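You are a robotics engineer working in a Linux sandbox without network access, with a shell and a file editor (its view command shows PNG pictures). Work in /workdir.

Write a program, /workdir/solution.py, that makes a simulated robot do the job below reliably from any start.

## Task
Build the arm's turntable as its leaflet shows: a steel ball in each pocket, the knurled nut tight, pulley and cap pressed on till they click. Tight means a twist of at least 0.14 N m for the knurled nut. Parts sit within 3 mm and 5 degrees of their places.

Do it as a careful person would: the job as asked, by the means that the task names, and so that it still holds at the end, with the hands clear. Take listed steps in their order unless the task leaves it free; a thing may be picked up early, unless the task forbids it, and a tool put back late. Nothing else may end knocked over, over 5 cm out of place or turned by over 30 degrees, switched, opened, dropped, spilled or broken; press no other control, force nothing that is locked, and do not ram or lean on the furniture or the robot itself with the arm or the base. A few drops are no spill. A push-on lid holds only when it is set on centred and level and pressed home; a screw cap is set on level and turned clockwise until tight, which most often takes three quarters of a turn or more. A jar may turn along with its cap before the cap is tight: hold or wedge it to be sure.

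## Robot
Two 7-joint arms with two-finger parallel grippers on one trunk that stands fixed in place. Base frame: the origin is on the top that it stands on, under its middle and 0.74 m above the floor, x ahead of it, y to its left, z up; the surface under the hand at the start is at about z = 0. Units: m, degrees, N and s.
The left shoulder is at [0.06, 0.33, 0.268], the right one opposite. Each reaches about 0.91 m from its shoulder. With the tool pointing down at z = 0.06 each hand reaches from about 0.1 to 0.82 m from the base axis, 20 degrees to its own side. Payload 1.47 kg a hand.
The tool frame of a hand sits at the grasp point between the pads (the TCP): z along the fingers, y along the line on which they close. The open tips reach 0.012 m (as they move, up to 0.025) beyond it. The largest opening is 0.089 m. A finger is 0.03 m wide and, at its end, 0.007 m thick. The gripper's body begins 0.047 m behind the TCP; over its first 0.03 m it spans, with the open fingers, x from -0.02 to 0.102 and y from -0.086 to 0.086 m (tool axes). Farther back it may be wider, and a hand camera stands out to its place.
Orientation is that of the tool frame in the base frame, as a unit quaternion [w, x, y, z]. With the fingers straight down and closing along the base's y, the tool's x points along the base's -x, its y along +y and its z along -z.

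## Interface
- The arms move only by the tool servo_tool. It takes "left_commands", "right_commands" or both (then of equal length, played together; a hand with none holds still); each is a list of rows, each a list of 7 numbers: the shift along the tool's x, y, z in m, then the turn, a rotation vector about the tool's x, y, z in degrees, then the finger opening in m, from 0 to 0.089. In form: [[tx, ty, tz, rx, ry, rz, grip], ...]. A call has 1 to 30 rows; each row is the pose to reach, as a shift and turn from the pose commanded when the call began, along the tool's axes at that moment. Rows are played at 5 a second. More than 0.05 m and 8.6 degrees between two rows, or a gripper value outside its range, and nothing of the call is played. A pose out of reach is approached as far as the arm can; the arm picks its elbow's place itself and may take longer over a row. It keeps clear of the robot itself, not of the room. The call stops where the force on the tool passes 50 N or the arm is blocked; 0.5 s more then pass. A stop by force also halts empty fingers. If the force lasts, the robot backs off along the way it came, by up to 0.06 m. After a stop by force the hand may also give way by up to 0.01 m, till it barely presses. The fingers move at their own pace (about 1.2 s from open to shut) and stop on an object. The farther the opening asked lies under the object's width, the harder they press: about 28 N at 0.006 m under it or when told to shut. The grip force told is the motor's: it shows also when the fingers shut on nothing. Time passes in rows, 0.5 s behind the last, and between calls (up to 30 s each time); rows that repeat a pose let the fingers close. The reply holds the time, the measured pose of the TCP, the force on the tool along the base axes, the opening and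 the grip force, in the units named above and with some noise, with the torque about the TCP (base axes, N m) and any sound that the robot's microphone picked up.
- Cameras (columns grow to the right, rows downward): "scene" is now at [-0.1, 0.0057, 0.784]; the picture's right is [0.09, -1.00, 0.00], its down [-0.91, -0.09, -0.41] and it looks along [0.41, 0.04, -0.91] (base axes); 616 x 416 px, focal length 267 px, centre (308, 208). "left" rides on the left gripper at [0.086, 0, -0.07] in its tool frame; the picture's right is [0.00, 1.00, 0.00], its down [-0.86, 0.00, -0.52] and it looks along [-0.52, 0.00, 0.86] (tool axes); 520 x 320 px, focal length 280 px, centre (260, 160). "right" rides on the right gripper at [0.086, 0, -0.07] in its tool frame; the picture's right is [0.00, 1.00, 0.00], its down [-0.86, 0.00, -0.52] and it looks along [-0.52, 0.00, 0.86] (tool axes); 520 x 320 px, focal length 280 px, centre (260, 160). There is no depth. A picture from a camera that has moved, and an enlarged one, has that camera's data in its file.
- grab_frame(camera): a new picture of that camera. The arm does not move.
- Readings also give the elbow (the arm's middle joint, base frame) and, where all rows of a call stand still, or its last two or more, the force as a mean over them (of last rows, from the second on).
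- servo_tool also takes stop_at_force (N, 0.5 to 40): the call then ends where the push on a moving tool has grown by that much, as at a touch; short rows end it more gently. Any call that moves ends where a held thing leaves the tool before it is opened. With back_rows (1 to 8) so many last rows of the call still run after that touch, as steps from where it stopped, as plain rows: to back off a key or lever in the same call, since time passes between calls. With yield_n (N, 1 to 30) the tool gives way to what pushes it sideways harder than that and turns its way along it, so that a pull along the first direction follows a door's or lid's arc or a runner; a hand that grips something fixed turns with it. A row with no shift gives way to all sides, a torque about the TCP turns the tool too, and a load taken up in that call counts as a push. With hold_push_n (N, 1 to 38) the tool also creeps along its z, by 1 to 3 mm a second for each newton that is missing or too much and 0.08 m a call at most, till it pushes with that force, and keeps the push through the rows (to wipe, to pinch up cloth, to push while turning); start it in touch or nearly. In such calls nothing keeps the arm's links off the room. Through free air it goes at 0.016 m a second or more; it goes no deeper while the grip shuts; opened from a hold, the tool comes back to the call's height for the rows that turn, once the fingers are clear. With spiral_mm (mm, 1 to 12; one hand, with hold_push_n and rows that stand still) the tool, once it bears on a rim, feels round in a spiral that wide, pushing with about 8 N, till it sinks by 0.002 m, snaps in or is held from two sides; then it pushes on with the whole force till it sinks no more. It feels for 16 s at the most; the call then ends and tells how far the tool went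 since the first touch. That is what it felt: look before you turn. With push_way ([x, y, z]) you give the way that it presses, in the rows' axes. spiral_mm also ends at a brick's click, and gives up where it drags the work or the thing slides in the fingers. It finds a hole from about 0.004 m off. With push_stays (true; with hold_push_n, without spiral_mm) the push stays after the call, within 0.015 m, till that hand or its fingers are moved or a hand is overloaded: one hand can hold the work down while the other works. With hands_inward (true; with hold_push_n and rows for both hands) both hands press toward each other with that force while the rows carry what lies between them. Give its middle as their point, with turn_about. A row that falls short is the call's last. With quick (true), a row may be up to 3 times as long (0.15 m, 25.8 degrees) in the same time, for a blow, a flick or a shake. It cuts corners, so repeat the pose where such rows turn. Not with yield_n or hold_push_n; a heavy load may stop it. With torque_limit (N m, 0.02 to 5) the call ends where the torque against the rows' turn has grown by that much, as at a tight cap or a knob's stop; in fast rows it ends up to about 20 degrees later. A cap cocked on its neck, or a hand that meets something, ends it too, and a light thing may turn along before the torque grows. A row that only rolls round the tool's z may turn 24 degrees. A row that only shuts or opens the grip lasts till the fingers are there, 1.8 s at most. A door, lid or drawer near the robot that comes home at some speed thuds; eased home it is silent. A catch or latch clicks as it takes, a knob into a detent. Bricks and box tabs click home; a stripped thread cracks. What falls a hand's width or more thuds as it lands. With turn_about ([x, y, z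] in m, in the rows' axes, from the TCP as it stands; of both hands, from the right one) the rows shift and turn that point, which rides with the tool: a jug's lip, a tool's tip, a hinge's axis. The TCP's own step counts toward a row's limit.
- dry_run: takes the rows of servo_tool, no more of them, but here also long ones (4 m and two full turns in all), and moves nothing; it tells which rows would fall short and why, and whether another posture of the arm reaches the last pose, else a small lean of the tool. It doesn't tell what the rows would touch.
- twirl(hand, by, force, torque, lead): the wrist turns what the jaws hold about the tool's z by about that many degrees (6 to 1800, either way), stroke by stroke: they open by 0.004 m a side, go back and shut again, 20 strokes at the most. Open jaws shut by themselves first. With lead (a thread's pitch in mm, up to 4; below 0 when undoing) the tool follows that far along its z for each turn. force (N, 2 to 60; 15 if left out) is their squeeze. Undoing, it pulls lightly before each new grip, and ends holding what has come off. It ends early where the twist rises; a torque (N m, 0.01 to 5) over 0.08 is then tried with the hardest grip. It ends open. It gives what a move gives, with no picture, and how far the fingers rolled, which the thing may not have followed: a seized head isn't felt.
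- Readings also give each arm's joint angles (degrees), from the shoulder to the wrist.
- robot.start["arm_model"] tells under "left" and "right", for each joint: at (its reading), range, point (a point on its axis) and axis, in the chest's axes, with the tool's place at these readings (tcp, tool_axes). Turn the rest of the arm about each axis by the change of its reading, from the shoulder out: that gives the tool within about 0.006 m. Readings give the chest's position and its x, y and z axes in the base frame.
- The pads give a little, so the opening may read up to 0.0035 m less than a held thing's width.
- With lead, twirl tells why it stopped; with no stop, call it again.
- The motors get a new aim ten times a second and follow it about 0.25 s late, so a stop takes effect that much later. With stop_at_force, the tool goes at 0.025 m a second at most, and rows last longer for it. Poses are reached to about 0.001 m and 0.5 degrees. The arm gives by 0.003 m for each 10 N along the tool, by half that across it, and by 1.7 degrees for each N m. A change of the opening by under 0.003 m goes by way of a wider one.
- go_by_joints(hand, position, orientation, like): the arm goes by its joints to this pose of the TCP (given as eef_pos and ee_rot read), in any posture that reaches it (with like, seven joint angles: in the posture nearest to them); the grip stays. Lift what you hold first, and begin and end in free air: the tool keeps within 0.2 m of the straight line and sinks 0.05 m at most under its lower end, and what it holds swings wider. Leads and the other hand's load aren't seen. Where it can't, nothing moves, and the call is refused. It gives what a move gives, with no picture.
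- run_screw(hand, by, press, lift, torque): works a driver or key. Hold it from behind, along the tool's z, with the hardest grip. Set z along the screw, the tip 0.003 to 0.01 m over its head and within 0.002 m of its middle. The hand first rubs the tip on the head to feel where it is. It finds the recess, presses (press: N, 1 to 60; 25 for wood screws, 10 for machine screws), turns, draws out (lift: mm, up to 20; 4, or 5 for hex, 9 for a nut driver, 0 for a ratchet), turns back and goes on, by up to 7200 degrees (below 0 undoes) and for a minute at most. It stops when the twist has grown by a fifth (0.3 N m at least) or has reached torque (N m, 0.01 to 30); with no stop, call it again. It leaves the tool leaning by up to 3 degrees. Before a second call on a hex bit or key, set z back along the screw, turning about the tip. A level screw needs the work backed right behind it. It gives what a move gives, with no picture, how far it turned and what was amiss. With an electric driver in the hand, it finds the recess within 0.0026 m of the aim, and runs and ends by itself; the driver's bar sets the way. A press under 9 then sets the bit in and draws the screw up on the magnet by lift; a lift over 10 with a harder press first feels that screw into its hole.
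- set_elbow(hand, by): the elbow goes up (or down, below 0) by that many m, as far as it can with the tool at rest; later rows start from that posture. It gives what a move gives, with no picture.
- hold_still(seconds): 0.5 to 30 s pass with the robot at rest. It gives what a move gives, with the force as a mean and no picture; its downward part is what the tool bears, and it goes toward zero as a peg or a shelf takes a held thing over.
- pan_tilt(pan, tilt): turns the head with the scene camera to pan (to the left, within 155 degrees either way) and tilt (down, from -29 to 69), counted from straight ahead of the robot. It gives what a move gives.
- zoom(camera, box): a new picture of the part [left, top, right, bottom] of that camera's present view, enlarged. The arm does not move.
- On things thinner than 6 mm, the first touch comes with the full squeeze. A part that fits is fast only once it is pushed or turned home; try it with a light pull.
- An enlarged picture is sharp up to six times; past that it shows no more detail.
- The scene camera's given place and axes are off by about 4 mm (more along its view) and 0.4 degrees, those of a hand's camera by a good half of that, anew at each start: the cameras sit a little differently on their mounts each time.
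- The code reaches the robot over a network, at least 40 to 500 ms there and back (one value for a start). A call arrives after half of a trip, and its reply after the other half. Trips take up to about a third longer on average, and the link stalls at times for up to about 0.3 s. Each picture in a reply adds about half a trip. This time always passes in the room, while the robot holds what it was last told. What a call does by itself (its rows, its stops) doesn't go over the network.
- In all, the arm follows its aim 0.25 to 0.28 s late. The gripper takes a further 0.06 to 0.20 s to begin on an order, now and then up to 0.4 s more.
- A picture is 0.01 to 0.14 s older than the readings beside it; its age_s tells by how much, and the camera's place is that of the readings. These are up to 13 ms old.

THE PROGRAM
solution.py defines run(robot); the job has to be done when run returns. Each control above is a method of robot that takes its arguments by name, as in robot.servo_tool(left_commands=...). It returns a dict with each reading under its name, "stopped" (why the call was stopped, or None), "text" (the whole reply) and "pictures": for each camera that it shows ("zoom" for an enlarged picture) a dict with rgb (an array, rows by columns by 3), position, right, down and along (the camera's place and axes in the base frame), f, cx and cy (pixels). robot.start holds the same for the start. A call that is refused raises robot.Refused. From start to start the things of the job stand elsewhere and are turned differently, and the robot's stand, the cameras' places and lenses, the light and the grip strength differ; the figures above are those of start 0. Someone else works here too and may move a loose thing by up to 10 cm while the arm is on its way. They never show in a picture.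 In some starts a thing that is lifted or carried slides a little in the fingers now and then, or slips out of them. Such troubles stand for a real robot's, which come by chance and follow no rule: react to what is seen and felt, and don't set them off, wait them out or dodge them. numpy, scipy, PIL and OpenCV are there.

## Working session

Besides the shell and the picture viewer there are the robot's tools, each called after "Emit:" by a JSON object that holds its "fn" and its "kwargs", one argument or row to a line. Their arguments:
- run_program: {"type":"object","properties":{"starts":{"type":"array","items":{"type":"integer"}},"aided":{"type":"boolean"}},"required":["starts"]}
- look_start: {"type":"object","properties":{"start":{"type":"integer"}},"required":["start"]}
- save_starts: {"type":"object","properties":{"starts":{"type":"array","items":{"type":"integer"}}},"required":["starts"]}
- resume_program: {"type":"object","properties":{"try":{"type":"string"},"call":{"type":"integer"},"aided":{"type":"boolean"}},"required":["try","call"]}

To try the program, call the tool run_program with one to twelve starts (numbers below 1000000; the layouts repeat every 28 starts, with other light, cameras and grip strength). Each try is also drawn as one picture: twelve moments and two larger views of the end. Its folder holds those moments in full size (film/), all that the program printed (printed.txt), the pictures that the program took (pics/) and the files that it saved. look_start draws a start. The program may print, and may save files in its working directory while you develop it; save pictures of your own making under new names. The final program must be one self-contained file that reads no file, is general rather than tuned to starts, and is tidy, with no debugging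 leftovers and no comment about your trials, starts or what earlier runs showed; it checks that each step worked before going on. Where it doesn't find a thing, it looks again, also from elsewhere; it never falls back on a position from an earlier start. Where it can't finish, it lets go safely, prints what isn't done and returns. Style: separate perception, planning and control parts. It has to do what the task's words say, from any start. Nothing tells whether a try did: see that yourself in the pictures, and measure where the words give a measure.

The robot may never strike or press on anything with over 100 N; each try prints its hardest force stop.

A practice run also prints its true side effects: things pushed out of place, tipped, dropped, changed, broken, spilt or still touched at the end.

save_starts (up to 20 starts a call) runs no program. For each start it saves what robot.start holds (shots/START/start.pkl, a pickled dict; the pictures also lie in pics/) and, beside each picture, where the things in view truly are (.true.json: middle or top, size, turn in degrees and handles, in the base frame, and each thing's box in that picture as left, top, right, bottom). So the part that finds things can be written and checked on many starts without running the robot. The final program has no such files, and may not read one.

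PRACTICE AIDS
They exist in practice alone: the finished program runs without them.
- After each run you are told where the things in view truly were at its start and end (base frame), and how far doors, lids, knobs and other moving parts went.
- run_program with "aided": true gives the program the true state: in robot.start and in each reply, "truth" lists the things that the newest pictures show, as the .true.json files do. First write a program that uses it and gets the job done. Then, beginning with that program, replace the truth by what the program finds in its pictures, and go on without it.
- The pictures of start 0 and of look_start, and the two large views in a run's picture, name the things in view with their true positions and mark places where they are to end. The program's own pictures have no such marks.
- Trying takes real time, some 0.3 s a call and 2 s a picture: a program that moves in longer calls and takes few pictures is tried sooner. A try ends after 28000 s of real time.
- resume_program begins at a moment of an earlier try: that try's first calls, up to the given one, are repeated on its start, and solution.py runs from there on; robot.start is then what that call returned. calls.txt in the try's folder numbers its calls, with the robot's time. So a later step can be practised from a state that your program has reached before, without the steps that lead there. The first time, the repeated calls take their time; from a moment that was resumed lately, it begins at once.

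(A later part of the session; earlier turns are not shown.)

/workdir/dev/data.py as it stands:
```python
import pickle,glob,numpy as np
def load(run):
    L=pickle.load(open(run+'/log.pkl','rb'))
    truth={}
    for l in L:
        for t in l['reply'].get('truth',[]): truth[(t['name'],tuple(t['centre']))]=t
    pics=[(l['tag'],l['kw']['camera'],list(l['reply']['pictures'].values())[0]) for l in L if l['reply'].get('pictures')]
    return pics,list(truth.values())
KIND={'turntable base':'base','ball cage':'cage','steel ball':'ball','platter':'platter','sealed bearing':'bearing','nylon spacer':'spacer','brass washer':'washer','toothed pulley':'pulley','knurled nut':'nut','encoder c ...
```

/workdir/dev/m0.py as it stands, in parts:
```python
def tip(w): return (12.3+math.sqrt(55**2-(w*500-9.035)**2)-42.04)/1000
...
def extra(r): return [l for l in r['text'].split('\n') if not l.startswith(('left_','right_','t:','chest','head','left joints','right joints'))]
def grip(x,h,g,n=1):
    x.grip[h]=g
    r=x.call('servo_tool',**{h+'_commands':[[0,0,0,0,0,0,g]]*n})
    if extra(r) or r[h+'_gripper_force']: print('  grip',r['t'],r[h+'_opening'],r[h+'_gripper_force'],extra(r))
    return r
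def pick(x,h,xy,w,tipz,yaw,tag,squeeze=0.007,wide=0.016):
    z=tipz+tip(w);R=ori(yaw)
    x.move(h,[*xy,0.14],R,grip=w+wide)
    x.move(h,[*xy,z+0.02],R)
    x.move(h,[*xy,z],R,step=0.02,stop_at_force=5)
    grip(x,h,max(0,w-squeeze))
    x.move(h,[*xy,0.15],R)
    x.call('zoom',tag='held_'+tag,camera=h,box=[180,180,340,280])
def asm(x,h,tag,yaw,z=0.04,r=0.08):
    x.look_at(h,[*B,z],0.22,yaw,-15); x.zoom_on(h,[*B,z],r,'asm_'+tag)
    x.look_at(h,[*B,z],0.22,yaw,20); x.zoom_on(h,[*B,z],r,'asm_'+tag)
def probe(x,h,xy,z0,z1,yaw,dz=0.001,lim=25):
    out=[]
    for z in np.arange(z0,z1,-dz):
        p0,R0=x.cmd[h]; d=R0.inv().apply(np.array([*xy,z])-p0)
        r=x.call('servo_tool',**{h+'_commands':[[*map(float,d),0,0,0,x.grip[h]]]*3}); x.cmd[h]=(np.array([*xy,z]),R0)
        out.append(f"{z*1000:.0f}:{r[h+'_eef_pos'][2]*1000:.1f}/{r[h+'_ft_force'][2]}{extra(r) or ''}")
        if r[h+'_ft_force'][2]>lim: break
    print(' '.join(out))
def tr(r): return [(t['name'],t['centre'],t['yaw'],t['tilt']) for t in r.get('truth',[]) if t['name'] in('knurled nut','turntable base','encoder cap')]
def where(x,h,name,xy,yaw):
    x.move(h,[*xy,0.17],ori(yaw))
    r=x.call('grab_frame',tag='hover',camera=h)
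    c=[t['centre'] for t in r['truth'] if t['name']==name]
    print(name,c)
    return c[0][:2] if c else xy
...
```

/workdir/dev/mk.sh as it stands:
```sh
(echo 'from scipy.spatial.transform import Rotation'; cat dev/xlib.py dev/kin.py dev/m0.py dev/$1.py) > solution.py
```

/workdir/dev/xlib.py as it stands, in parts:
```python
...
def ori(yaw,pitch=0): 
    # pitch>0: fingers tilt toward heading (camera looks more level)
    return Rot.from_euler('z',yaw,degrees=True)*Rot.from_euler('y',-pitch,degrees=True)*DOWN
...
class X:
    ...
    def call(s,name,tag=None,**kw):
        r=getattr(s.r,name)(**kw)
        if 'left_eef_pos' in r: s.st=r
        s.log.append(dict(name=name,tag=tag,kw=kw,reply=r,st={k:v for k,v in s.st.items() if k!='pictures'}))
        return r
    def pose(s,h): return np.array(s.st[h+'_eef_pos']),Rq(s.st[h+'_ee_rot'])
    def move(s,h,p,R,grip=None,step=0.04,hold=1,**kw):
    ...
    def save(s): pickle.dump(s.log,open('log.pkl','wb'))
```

Emit:
{"fn": "resume_program", "kwargs": {
  "try": "runs/013_start0",
  "call": 148,
  "aided": true
}}

```text
start 0: the program ran to its end; ended at 515 s after 69 calls; force stops 0; side effects: none; picture: runs/016_start0/film.png
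truly, at the start (base frame, m): turntable base middle [0.225, 0.032, 0.046], turned 8.0 degrees; ball cage middle [0.209, 0.224, 0.009], turned 92.0 degrees; steel ball middle [0.268, -0.332, 0.01], turned 126.0 degrees; steel ball middle [0.114, -0.077, 0.01], turned 4.0 degrees; steel ball middle [0.425, -0.056, 0.01], turned -133.0 degrees; steel ball middle [0.341, -0.138, 0.014], turned -142.0 degrees; steel ball middle [0.413, -0.125, 0.01], turned -86.0 degrees; steel ball middle [0.337, -0.299, 0.01], turned 12.0 degrees; steel ball middle [0.334, -0.037, 0.01], turned -146.0 degrees; steel ball middle [0.404, -0.175, 0.01], turned -92.0 degrees; steel ball middle [0.045, -0.152, 0.01], turned -25.0 degrees; platter middle [0.378, 0.309, 0.014], turned 180.0 degrees; sealed bearing middle [0.439, -0.005, 0.005], turned -61.0 degrees; nylon spacer middle [0.387, -0.289, 0.007], turned 64.0 degrees; brass washer middle [0.289, -0.147, 0.01], turned -109.0 degrees; toothed pulley middle [0.344, 0.167, 0.007], turned -101.0 degrees
truly, at the end (base frame, m): turntable base middle [0.225, 0.032, 0.046], turned 7.0 degrees; ball cage middle [0.225, 0.032, 0.025], turned 91.0 degrees; steel ball middle [0.114, -0.077, 0.01], turned 4.0 degrees; steel ball middle [0.045, -0.152, 0.01], turned -25.0 degrees; platter middle [0.225, 0.031, 0.049], turned 178.0 degrees; sealed bearing middle [0.225, 0.032, 0.062], turned -58.0 degrees; nylon spacer middle [0.224, 0.032, 0.074], turned 84.0 degrees; brass washer middle [0.224, 0.032, 0.082], turned -110.0 degrees; toothed pulley middle [0.225, 0.031, 0.05], turned -102.0 degrees; knurled nut middle [0.225, 0.032, 0.096], turned 102.0 degrees; encoder cap middle [0.397, 0.101, 0.007], turned -117.0 degrees; blue fuse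 middle [0.316, 0.405, 0.019], turned -90.0 degrees; red fuse middle [0.258, 0.405, 0.019], turned -90.0 degrees; yellow fuse middle [0.2, 0.405, 0.019], turned -90.0 degrees; thumb nut middle [0.398, 0.405, 0.007], turned -90.0 degrees; terminal block middle [0.27, 0.47, 0.011], turned -90.0 degrees
sealed bearing [[0.439, -0.005, 0.005]]
  grip 280.3 0.0312 27.4 []
  grip 290.6 0.0417 0.1 []
nylon spacer [[0.387, -0.289, 0.007]]
  grip 304.8 0.0187 27.1 []
  grip 315.3 0.0286 0.1 []
brass washer [[0.289, -0.147, 0.01]]
  grip 326.9 0.0253 27.1 []
right t 334.3 -> [0.2247 0.0315 0.1036] err [ 0.2  0.6 11.6] [0.3, 0.1, -0.3] 0.0253 stopped in row 3 (right hand): the force on the tool changed by as muc
  grip 335.8 0.0353 0.1 []
knurled nut [[0.411, -0.235, 0.011]]
  grip 347.8 0.0327 27.1 []
124:125.7/-0.5 123:124.5/-0.2 122:123.6/-0.9 121:122.4/-0.1 120:120.9/-1.5 119:120.9/-0.9 118:120.9/0.6 117:120.9/4.7 116:120.9/7.1
411.8 [0.2245, 0.0314, 0.1194] [-0.001, -0.706, 0.708, 0.001] 0.05 [0.0, 0.4, 0.5] ['fingers rolled: 720.0', 'strokes: 5']
[('turntable base', [0.225, 0.032, 0.046], 8.0, 0), ('knurled nut', [0.225, 0.032, 0.1], -45.0, 0), ('encoder cap', [0.397, 0.101, 0.007], -117.0, 0)]
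464.1 [0.2249, 0.0319, 0.1167] [-0.001, -0.7, 0.714, 0.007] 0.0489 [-0.2, 0.5, -0.6] ['fingers rolled: 720.0', 'strokes: 5']
[('turntable base', [0.225, 0.032, 0.046], 8.0, 0), ('knurled nut', [0.225, 0.032, 0.098], -46.0, 0), ('encoder cap', [0.397, 0.101, 0.007], -117.0, 0)]
513.7 [0.2251, 0.0314, 0.1143] [-0.003, 0.855, -0.519, -0.012] 0.0489 [-0.6, 0.2, 0.8] ['fingers rolled: 530.0', 'strokes: 5', 'stopped: the twist at the wrist rose to the torque asked for']
[('turntable base', [0.225, 0.032, 0.046], 7.0, 0), ('knurled nut', [0.225, 0.032, 0.096], 102.0, 0), ('encoder cap', [0.397, 0.101, 0.007], -117.0, 0)]
```

```bash
cd /workdir && tail -1 runs/016_start0/calls.txt && cat > dev/m8.py <<'E'
def run(robot):
    x=X(robot)
    try:
        h='right'; C=B+[-0.0003,-0.0005]
        p,R=x.pose(h); yaw0=np.degrees(np.arctan2(*(-R.apply([1,0,0]))[1::-1]))
        print(p,yaw0,x.st["right joints allow a turn about the tool's z of"] if "right joints allow a turn about the tool's z of" in x.st else '')
        grip(x,h,0.02)
        out=[]
        for k in range(14):
            r=x.call('servo_tool',right_commands=[[0,0,0,0,0,2,0.02]]*3)
            r2=x.call('grab_frame',camera=h)
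            t={a[0]:a[2] for a in tr(r2)}
            out.append(f"{r['right_ft_torque'][2]}/{t.get('turntable base')}/{t.get('knurled nut')}{extra(r) or ''}")
        print(' '.join(out))
        grip(x,h,0.05); x.cmd[h]=x.pose(h)
        x.move(h,[*C,0.17],x.cmd[h][1]); x.move(h,[*C,0.17],ori(-90))
        asm(x,h,'nut',-90,0.09,0.04)
        x.move(h,[0.3,-0.3,0.25],ori(-60))
        h='left'
        pick(x,h,where(x,h,'encoder cap',(0.397,0.101),20),0.02,0.004,20,'cap')
        x.move(h,[*C,0.16],ori(20))
        x.call('zoom',tag='over',camera=h,box=[160,120,360,280])
        z=0.099+0.004+tip(0.02)
        x.move(h,[*C,z+0.012],ori(20))
        probe(x,h,C,z+0.011,z-0.009,20,dz=0.001,lim=20)
        grip(x,h,0.03); x.move(h,[*C,0.17],ori(20))
        asm(x,h,'cap',20,0.1,0.04)
    finally: x.save()
E
sh dev/mk.sh m8
```

```text
217 514.2 s zoom
```

Emit:
{"fn": "resume_program", "kwargs": {
  "try": "runs/016_start0",
  "call": 217,
  "aided": true
}}

```text
start 0: the program ran to its end; ended at 478 s after 75 calls; force stops 0; side effects: none; picture: runs/017_start0/film.png
truly, at the start (base frame, m): turntable base middle [0.225, 0.032, 0.046], turned 8.0 degrees; ball cage middle [0.209, 0.224, 0.009], turned 92.0 degrees; steel ball middle [0.268, -0.332, 0.01], turned 126.0 degrees; steel ball middle [0.114, -0.077, 0.01], turned 4.0 degrees; steel ball middle [0.425, -0.056, 0.01], turned -133.0 degrees; steel ball middle [0.341, -0.138, 0.014], turned -142.0 degrees; steel ball middle [0.413, -0.125, 0.01], turned -86.0 degrees; steel ball middle [0.337, -0.299, 0.01], turned 12.0 degrees; steel ball middle [0.334, -0.037, 0.01], turned -146.0 degrees; steel ball middle [0.404, -0.175, 0.01], turned -92.0 degrees; steel ball middle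 [0.045, -0.152, 0.01], turned -25.0 degrees; platter middle [0.378, 0.309, 0.014], turned 180.0 degrees; sealed bearing middle [0.439, -0.005, 0.005], turned -61.0 degrees; nylon spacer middle [0.387, -0.289, 0.007], turned 64.0 degrees; brass washer middle [0.289, -0.147, 0.01], turned -109.0 degrees; toothed pulley middle [0.344, 0.167, 0.007], turned -101.0 degrees
truly, at the end (base frame, m): turntable base middle [0.225, 0.032, 0.046], turned 8.0 degrees; ball cage middle [0.225, 0.032, 0.025], turned 92.0 degrees; steel ball middle [0.114, -0.077, 0.01], turned 4.0 degrees; steel ball middle [0.404, -0.175, 0.01], turned -92.0 degrees; steel ball middle [0.045, -0.152, 0.01], turned -25.0 degrees; platter middle [0.225, 0.032, 0.049], turned 178.0 degrees; sealed bearing middle [0.225, 0.032, 0.062], turned -59.0 degrees; nylon spacer middle [0.224, 0.032, 0.074], turned 63.0 degrees; brass washer middle [0.225, 0.032, 0.082], turned -109.0 degrees; toothed pulley middle [0.225, 0.032, 0.05], turned -102.0 degrees; knurled nut middle [0.329, -0.258, 0.011], turned -46.0 degrees; encoder cap middle [0.225, 0.031, 0.091], turned -118.0 degrees; turntable leaflet middle [0.599, -0.074, 0.133], turned -89.0 degrees; yellow fuse middle [0.2, 0.405, 0.019], turned -90.0 degrees; red fuse middle [0.258, 0.405, 0.019], turned -90.0 degrees
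[0.2248 0.0306 0.1184] -90.0 
  grip 376.8 0.0199 0.1 []
0.04/8.0/-46.0 0.0/8.0/-46.0 0.03/8.0/-46.0 -0.03/8.0/-46.0 -0.02/8.0/-46.0 -0.03/8.0/-46.0 -0.05/8.0/-46.0 0.03/8.0/-46.0 0.02/8.0/-46.0 0.01/8.0/-46.0 -0.03/8.0/-46.0 0.02/8.0/-46.0 0.0/8.0/-46.0 0.04/8.0/-46.0
encoder cap [[0.397, 0.101, 0.007]]
  grip 430.3 0.0198 28.4 []
139:138.8/0.0 138:137.9/-0.4 137:137.9/-0.7 136:136.6/0.2 135:135.4/0.5 134:134.4/0.6 133:133.3/-0.7 132:132.1/0.4 131:131.1/1.2 130:131.0/0.6 129:130.0/-0.2 128:127.6/0.6 127:127.7/-0.4 126:126.7/-0.9 125:125.5/-0.7 124:125.5/0.2 123:123.5/-1.0 122:122.4/-0.5 121:121.1/0.6 120:120.0/-0.1 119:118.9/-0.3
  grip 470.9 0.0296 0.1 []
```

```bash
cd /workdir && python3 - <<'E'
a=open('dev/m7.py').read(); b=open('dev/m8.py').read()
a=a[:a.index("    finally")]
b=b[b.index("        p,R=x.pose(h)"):]
open('dev/m9.py','w').write(a+b)
E
sh dev/mk.sh m9
```

```text
(no output)
```

Emit:
{"fn": "resume_program", "kwargs": {
  "try": "runs/013_start0",
  "call": 148,
  "aided": true
}}

```text
start 0: the program ran to its end; ended at 509 s after 150 calls; force stops 0; side effects: none; picture: runs/018_start0/film.png
truly, at the start (base frame, m): turntable base middle [0.225, 0.032, 0.046], turned 8.0 degrees; ball cage middle [0.209, 0.224, 0.009], turned 92.0 degrees; steel ball middle [0.268, -0.332, 0.01], turned 126.0 degrees; steel ball middle [0.114, -0.077, 0.01], turned 4.0 degrees; steel ball middle [0.425, -0.056, 0.01], turned -133.0 degrees; steel ball middle [0.341, -0.138, 0.014], turned -142.0 degrees; steel ball middle [0.413, -0.125, 0.01], turned -86.0 degrees; steel ball middle [0.337, -0.299, 0.01], turned 12.0 degrees; steel ball middle [0.334, -0.037, 0.01], turned -146.0 degrees; steel ball middle [0.404, -0.175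, 0.01], turned -92.0 degrees; steel ball middle [0.045, -0.152, 0.01], turned -25.0 degrees; platter middle [0.378, 0.309, 0.014], turned 180.0 degrees; sealed bearing middle [0.439, -0.005, 0.005], turned -61.0 degrees; nylon spacer middle [0.387, -0.289, 0.007], turned 64.0 degrees; brass washer middle [0.289, -0.147, 0.01], turned -109.0 degrees; toothed pulley middle [0.344, 0.167, 0.007], turned -101.0 degrees
truly, at the end (base frame, m): turntable base middle [0.225, 0.032, 0.046], turned 8.0 degrees; ball cage middle [0.225, 0.032, 0.025], turned 92.0 degrees; steel ball middle [0.114, -0.077, 0.01], turned 4.0 degrees; steel ball middle [0.404, -0.175, 0.01], turned -92.0 degrees; steel ball middle [0.045, -0.152, 0.01], turned -25.0 degrees; platter middle [0.225, 0.032, 0.049], turned 179.0 degrees; sealed bearing middle [0.225, 0.032, 0.062], turned -52.0 degrees; nylon spacer middle [0.224, 0.032, 0.074], turned 68.0 degrees; toothed pulley middle [0.225, 0.032, 0.05], turned -102.0 degrees; knurled nut middle [0.329, -0.258, 0.011], turned -46.0 degrees; encoder cap middle [0.223, 0.032, 0.09], turned -118.0 degrees; turntable leaflet middle [0.599, -0.074, 0.133], turned -89.0 degrees; yellow fuse middle [0.2, 0.405, 0.019], turned -90.0 degrees; red fuse middle [0.258, 0.405, 0.019], turned -90.0 degrees
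1 []
knurled nut [[0.411, -0.235, 0.011]]
right t 342.7 -> [ 0.411  -0.235   0.0477] err [-0.3 -2.3  3.3] [0.2, 0.6, -0.2] 0.0505 None
124:126.2/-0.2 123:125.0/0.7 122:124.2/-0.5 121:122.8/0.7 120:122.0/0.2 119:121.0/-0.3 118:120.0/0.1 117:119.1/0.4 116:117.8/0.6 115:117.9/0.0 114:116.3/1.1 113:115.1/0.1 112:114.0/0.5
395.6 [0.2328, 0.0252, 0.1173] [0.0, 0.907, 0.42, 0.001] 0.0 [0.5, 0.5, 1.5] ['fingers rolled: 220.0', 'strokes: 2', 'stopped: the grip shut on nothing']
[('turntable base', [0.225, 0.032, 0.046], 8.0, 0), ('knurled nut', [0.329, -0.258, 0.011], -46.0, 0), ('encoder cap', [0.397, 0.101, 0.007], -117.0, 0)]
398.6 [0.2328, 0.0252, 0.1173] [0.0, 0.907, 0.42, 0.001] 0.0 [-0.5, -0.7, 0.1] ['fingers rolled: 0.0', 'strokes: 0', 'stopped: the jaws are shut, and hold nothing']
[('turntable base', [0.225, 0.032, 0.046], 8.0, 0), ('knurled nut', [0.329, -0.258, 0.011], -46.0, 0), ('encoder cap', [0.397, 0.101, 0.007], -117.0, 0)]
401.7 [0.2328, 0.0252, 0.1173] [0.0, 0.907, 0.42, 0.001] 0.0 [0.1, 0.8, -0.1] ['fingers rolled: 0.0', 'strokes: 0', 'stopped: the jaws are shut, and hold nothing']
[('turntable base', [0.225, 0.032, 0.046], 8.0, 0), ('knurled nut', [0.329, -0.258, 0.011], -46.0, 0), ('encoder cap', [0.397, 0.101, 0.007], -117.0, 0)]
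404.6 [0.2328, 0.0252, 0.1173] [0.0, 0.907, 0.42, 0.001] 0.0 [-1.1, 0.0, -0.4] ['fingers rolled: 0.0', 'strokes: 0', 'stopped: the jaws are shut, and hold nothing']
[('turntable base', [0.225, 0.032, 0.046], 8.0, 0), ('knurled nut', [0.329, -0.258, 0.011], -46.0, 0), ('encoder cap', [0.397, 0.101, 0.007], -117.0, 0)]
[0.2328 0.0252 0.1173] -130.30554494883438 
  grip 406.8 0.0199 0.2 []
-0.03/8.0/-46.0 -0.03/8.0/-46.0 -0.02/8.0/-46.0 0.03/8.0/-46.0 -0.01/8.0/-46.0 -0.02/8.0/-46.0 0.0/8.0/-46.0 0.0/8.0/-46.0 0.03/8.0/-46.0 0.03/8.0/-46.0 0.02/8.0/-46.0 0.0/8.0/-46.0 -0.03/8.0/-46.0 0.01/8.0/-46.0
encoder cap [[0.397, 0.101, 0.007]]
left t 458.1 -> [0.397  0.101  0.0493] err [-1.5  2.   3.7] [-0.2, -0.4, 0.2] 0.0354 None
left t 460.1 -> [0.397  0.101  0.0293] err [-1.6  0.7  4. ] [-0.7, 0.6, 0.1] 0.0354 None
  grip 462.3 0.0202 28.0 []
left t 464.3 -> [0.397 0.101 0.15 ] err [-2.7  0.7  4.2] [0.0, 0.3, -0.3] 0.0202 None
139:141.6/0.2 138:141.6/0.4 137:140.4/0.7 136:139.0/0.3 135:139.0/-0.9 134:137.9/-0.4 133:136.9/-0.4 132:135.9/0.3 131:134.6/0.5 130:133.8/0.2 129:131.4/-0.2 128:131.5/0.2 127:130.5/0.3 126:129.6/-0.3 125:128.5/0.0 124:127.5/-0.4 123:126.3/-0.3 122:125.3/-0.6 121:124.3/-0.2 120:123.4/0.5 119:122.2/0.7
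```

```bash
cd /workdir
cat > dev/show.py <<'E'
import pickle,sys,cv2,numpy as np
def sheet(items,out,cols=4,w=390):
    ims=[]
    for tag,im in items:
        im=cv2.resize(np.ascontiguousarray(im[...,::-1]).astype(np.uint8),(w,int(w*im.shape[0]/im.shape[1])),interpolation=cv2.INTER_AREA)
        cv2.putText(im,str(tag),(3,13),0,0.45,(0,255,255),1);ims.append(im)
    h=max(i.shape[0] for i in ims);rows=(len(ims)+cols-1)//cols
    S=np.zeros((rows*h,cols*w,3),np.uint8)
    for k,i in enumerate(ims): S[k//cols*h:k//cols*h+i.shape[0],k%cols*w:k%cols*w+w]=i
    cv2.imwrite(out,S)
E
python3 - <<'E'
import sys; sys.path.insert(0,'dev')
from data import *; from show import *
it=[]
for r in ('012','013','014','016'):
    p,t=load(f'runs/{r}_start0')
    it+=[(a,c['rgb']) for a,b,c in p if (r!='016' or a=='twirl')]
print(len(it))
sheet(it[:24],'m.png',4,360)
E
```

```text
25
```

View /workdir/m.png

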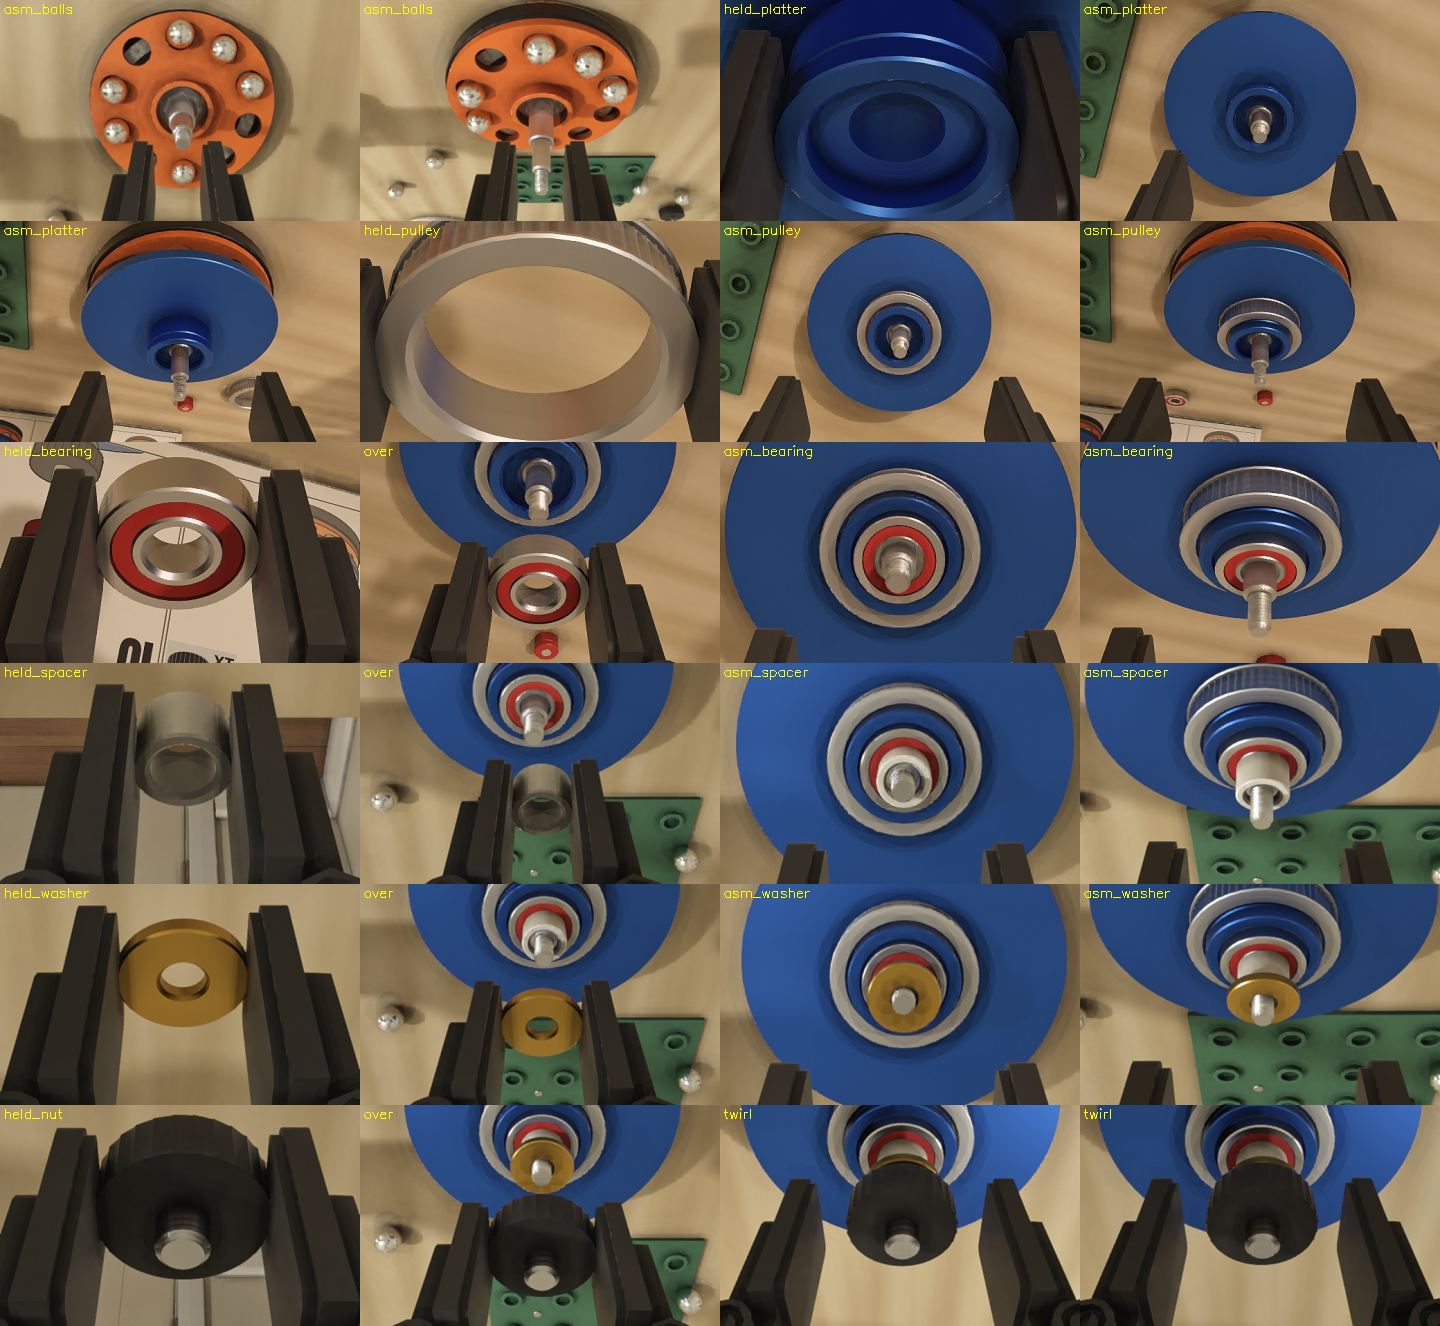

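```bash
cd /workdir && python3 - <<'E'
import pickle,numpy as np,json,glob
from scipy.spatial.transform import Rotation as R
np.set_printoptions(precision=4,suppress=True,linewidth=170)
M=[]
for s in range(14):
    st=pickle.load(open(f'shots/{s}/start.pkl','rb'))
    for h in('left','right'):
        c=st['pictures'][h];q=st[h+'_ee_rot'];A=R.from_quat([*q[1:],q[0]]).as_matrix()
        C=np.array([c['right'],c['down'],c['along']]).T
        M.append([*(A.T@(np.array(c['position'])-st[h+'_eef_pos'])),*(A.T@C[:,2]),c['f'],c['cx'],c['cy']])
    c=st['pictures']['scene'];p=np.array(c['position']);a=np.array(c['along'])
    T={}
    for f in glob.glob(f'shots/{s}/pics/*.true.json'):
        for t in json.load(open(f))['things']: T[t['name']]=t['centre']
    print(s,p,'aim',(p-a*p[2]/a[2])[:2],round(c['f']),st['head pan, tilt'],T.get('turntable base'),T.get('platter'),T.get('turntable leaflet'))
M=np.array(M);print(M.mean(0),M.std(0))
print(st['arm_model']['right']['range'])
print(np.load('dev/cal0.npy')*1000)
E
```

```text
0 [-0.1     0.0057  0.784 ] aim [0.2506 0.0386] 267 [5.4, 65.8] [0.225, 0.032, 0.046] [0.378, 0.309, 0.014] None
1 [-0.095  -0.004   0.7883] aim [ 0.3262 -0.0297] 230 [-3.5, 61.8] [0.336, 0.039, 0.046] [0.554, 0.224, 0.014] [0.635, -0.12, 0.133]
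2 [-0.0951 -0.002   0.7882] aim [ 0.3243 -0.0152] 230 [-1.8, 62.0] [0.323, -0.02, 0.046] [0.569, 0.227, 0.014] [0.634, -0.081, 0.133]
3 [-0.0982 -0.0092  0.7859] aim [ 0.2803 -0.0659] 231 [-8.5, 64.0] [0.191, -0.017, 0.046] [0.458, 0.199, 0.014] [0.632, -0.115, 0.133]
4 [-0.0972 -0.0052  0.7865] aim [ 0.2925 -0.0377] 294 [-4.8, 63.6] [0.18, 0.01, 0.046] [0.509, 0.232, 0.014] None
5 [-0.0958 -0.0117  0.7885] aim [ 0.3212 -0.0878] 259 [-10.3, 61.7] [0.224, -0.016, 0.046] [0.567, 0.23, 0.014] None
6 [-0.098   0.0028  0.7856] aim [0.2792 0.02  ] 318 [2.6, 64.3] [0.261, -0.035, 0.046] [0.472, 0.219, 0.014] None
7 [-0.0946 -0.0115  0.7896] aim [ 0.341  -0.0882] 280 [-10.0, 60.7] [0.305, -0.024, 0.046] [0.605, 0.219, 0.014] None
8 [-0.0927 -0.0022  0.7906] aim [ 0.3644 -0.0172] 243 [-1.9, 59.9] [0.235, -0.037, 0.046] [0.54, 0.207, 0.014] None
9 [-0.0947 -0.0035  0.7886] aim [ 0.3313 -0.0267] 233 [-3.1, 61.6] [0.326, -0.032, 0.046] [0.52, 0.242, 0.014] [0.647, -0.099, 0.133]
10 [-0.1156 -0.0553  0.7944] aim [ 0.2103 -0.4616] 296 [-51.3, 56.7] [0.314, -0.408, 0.046] [0.449, -0.183, 0.014] None
11 [-0.1077 -0.0387  0.7884] aim [ 0.2311 -0.2901] 258 [-36.6, 61.8] [0.363, -0.437, 0.046] [0.469, -0.165, 0.014] None
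12 [-0.0945 -0.0079  0.7892] aim [ 0.3372 -0.0603] 304 [-6.9, 61.1] [0.32, -0.029, 0.046] [0.618, 0.203, 0.014] None
13 [-0.0948  0.0044  0.7886] aim [0.3305 0.0334] 302 [3.9, 61.6] [0.313, 0.005, 0.046] [0.513, 0.226, 0.014] None
[  0.0857   0.      -0.0694  -0.517   -0.0002   0.856  279.5    260.     160.    ] [0.0005 0.0004 0.0005 0.0007 0.001  0.0004 0.     0.     0.    ]
[[-175.0, 175.0], [-116.0, 118.0], [-175.0, 175.0], [-3.0, 181.0], [-175.0, 175.0], [-95.0, 178.0], [-175.0, 175.0]]
[223.9506  31.4283  46.8205  57.2257  14.8426   0.6736  -0.5519   1.7555  -1.8922  -6.7835   3.4998]
```

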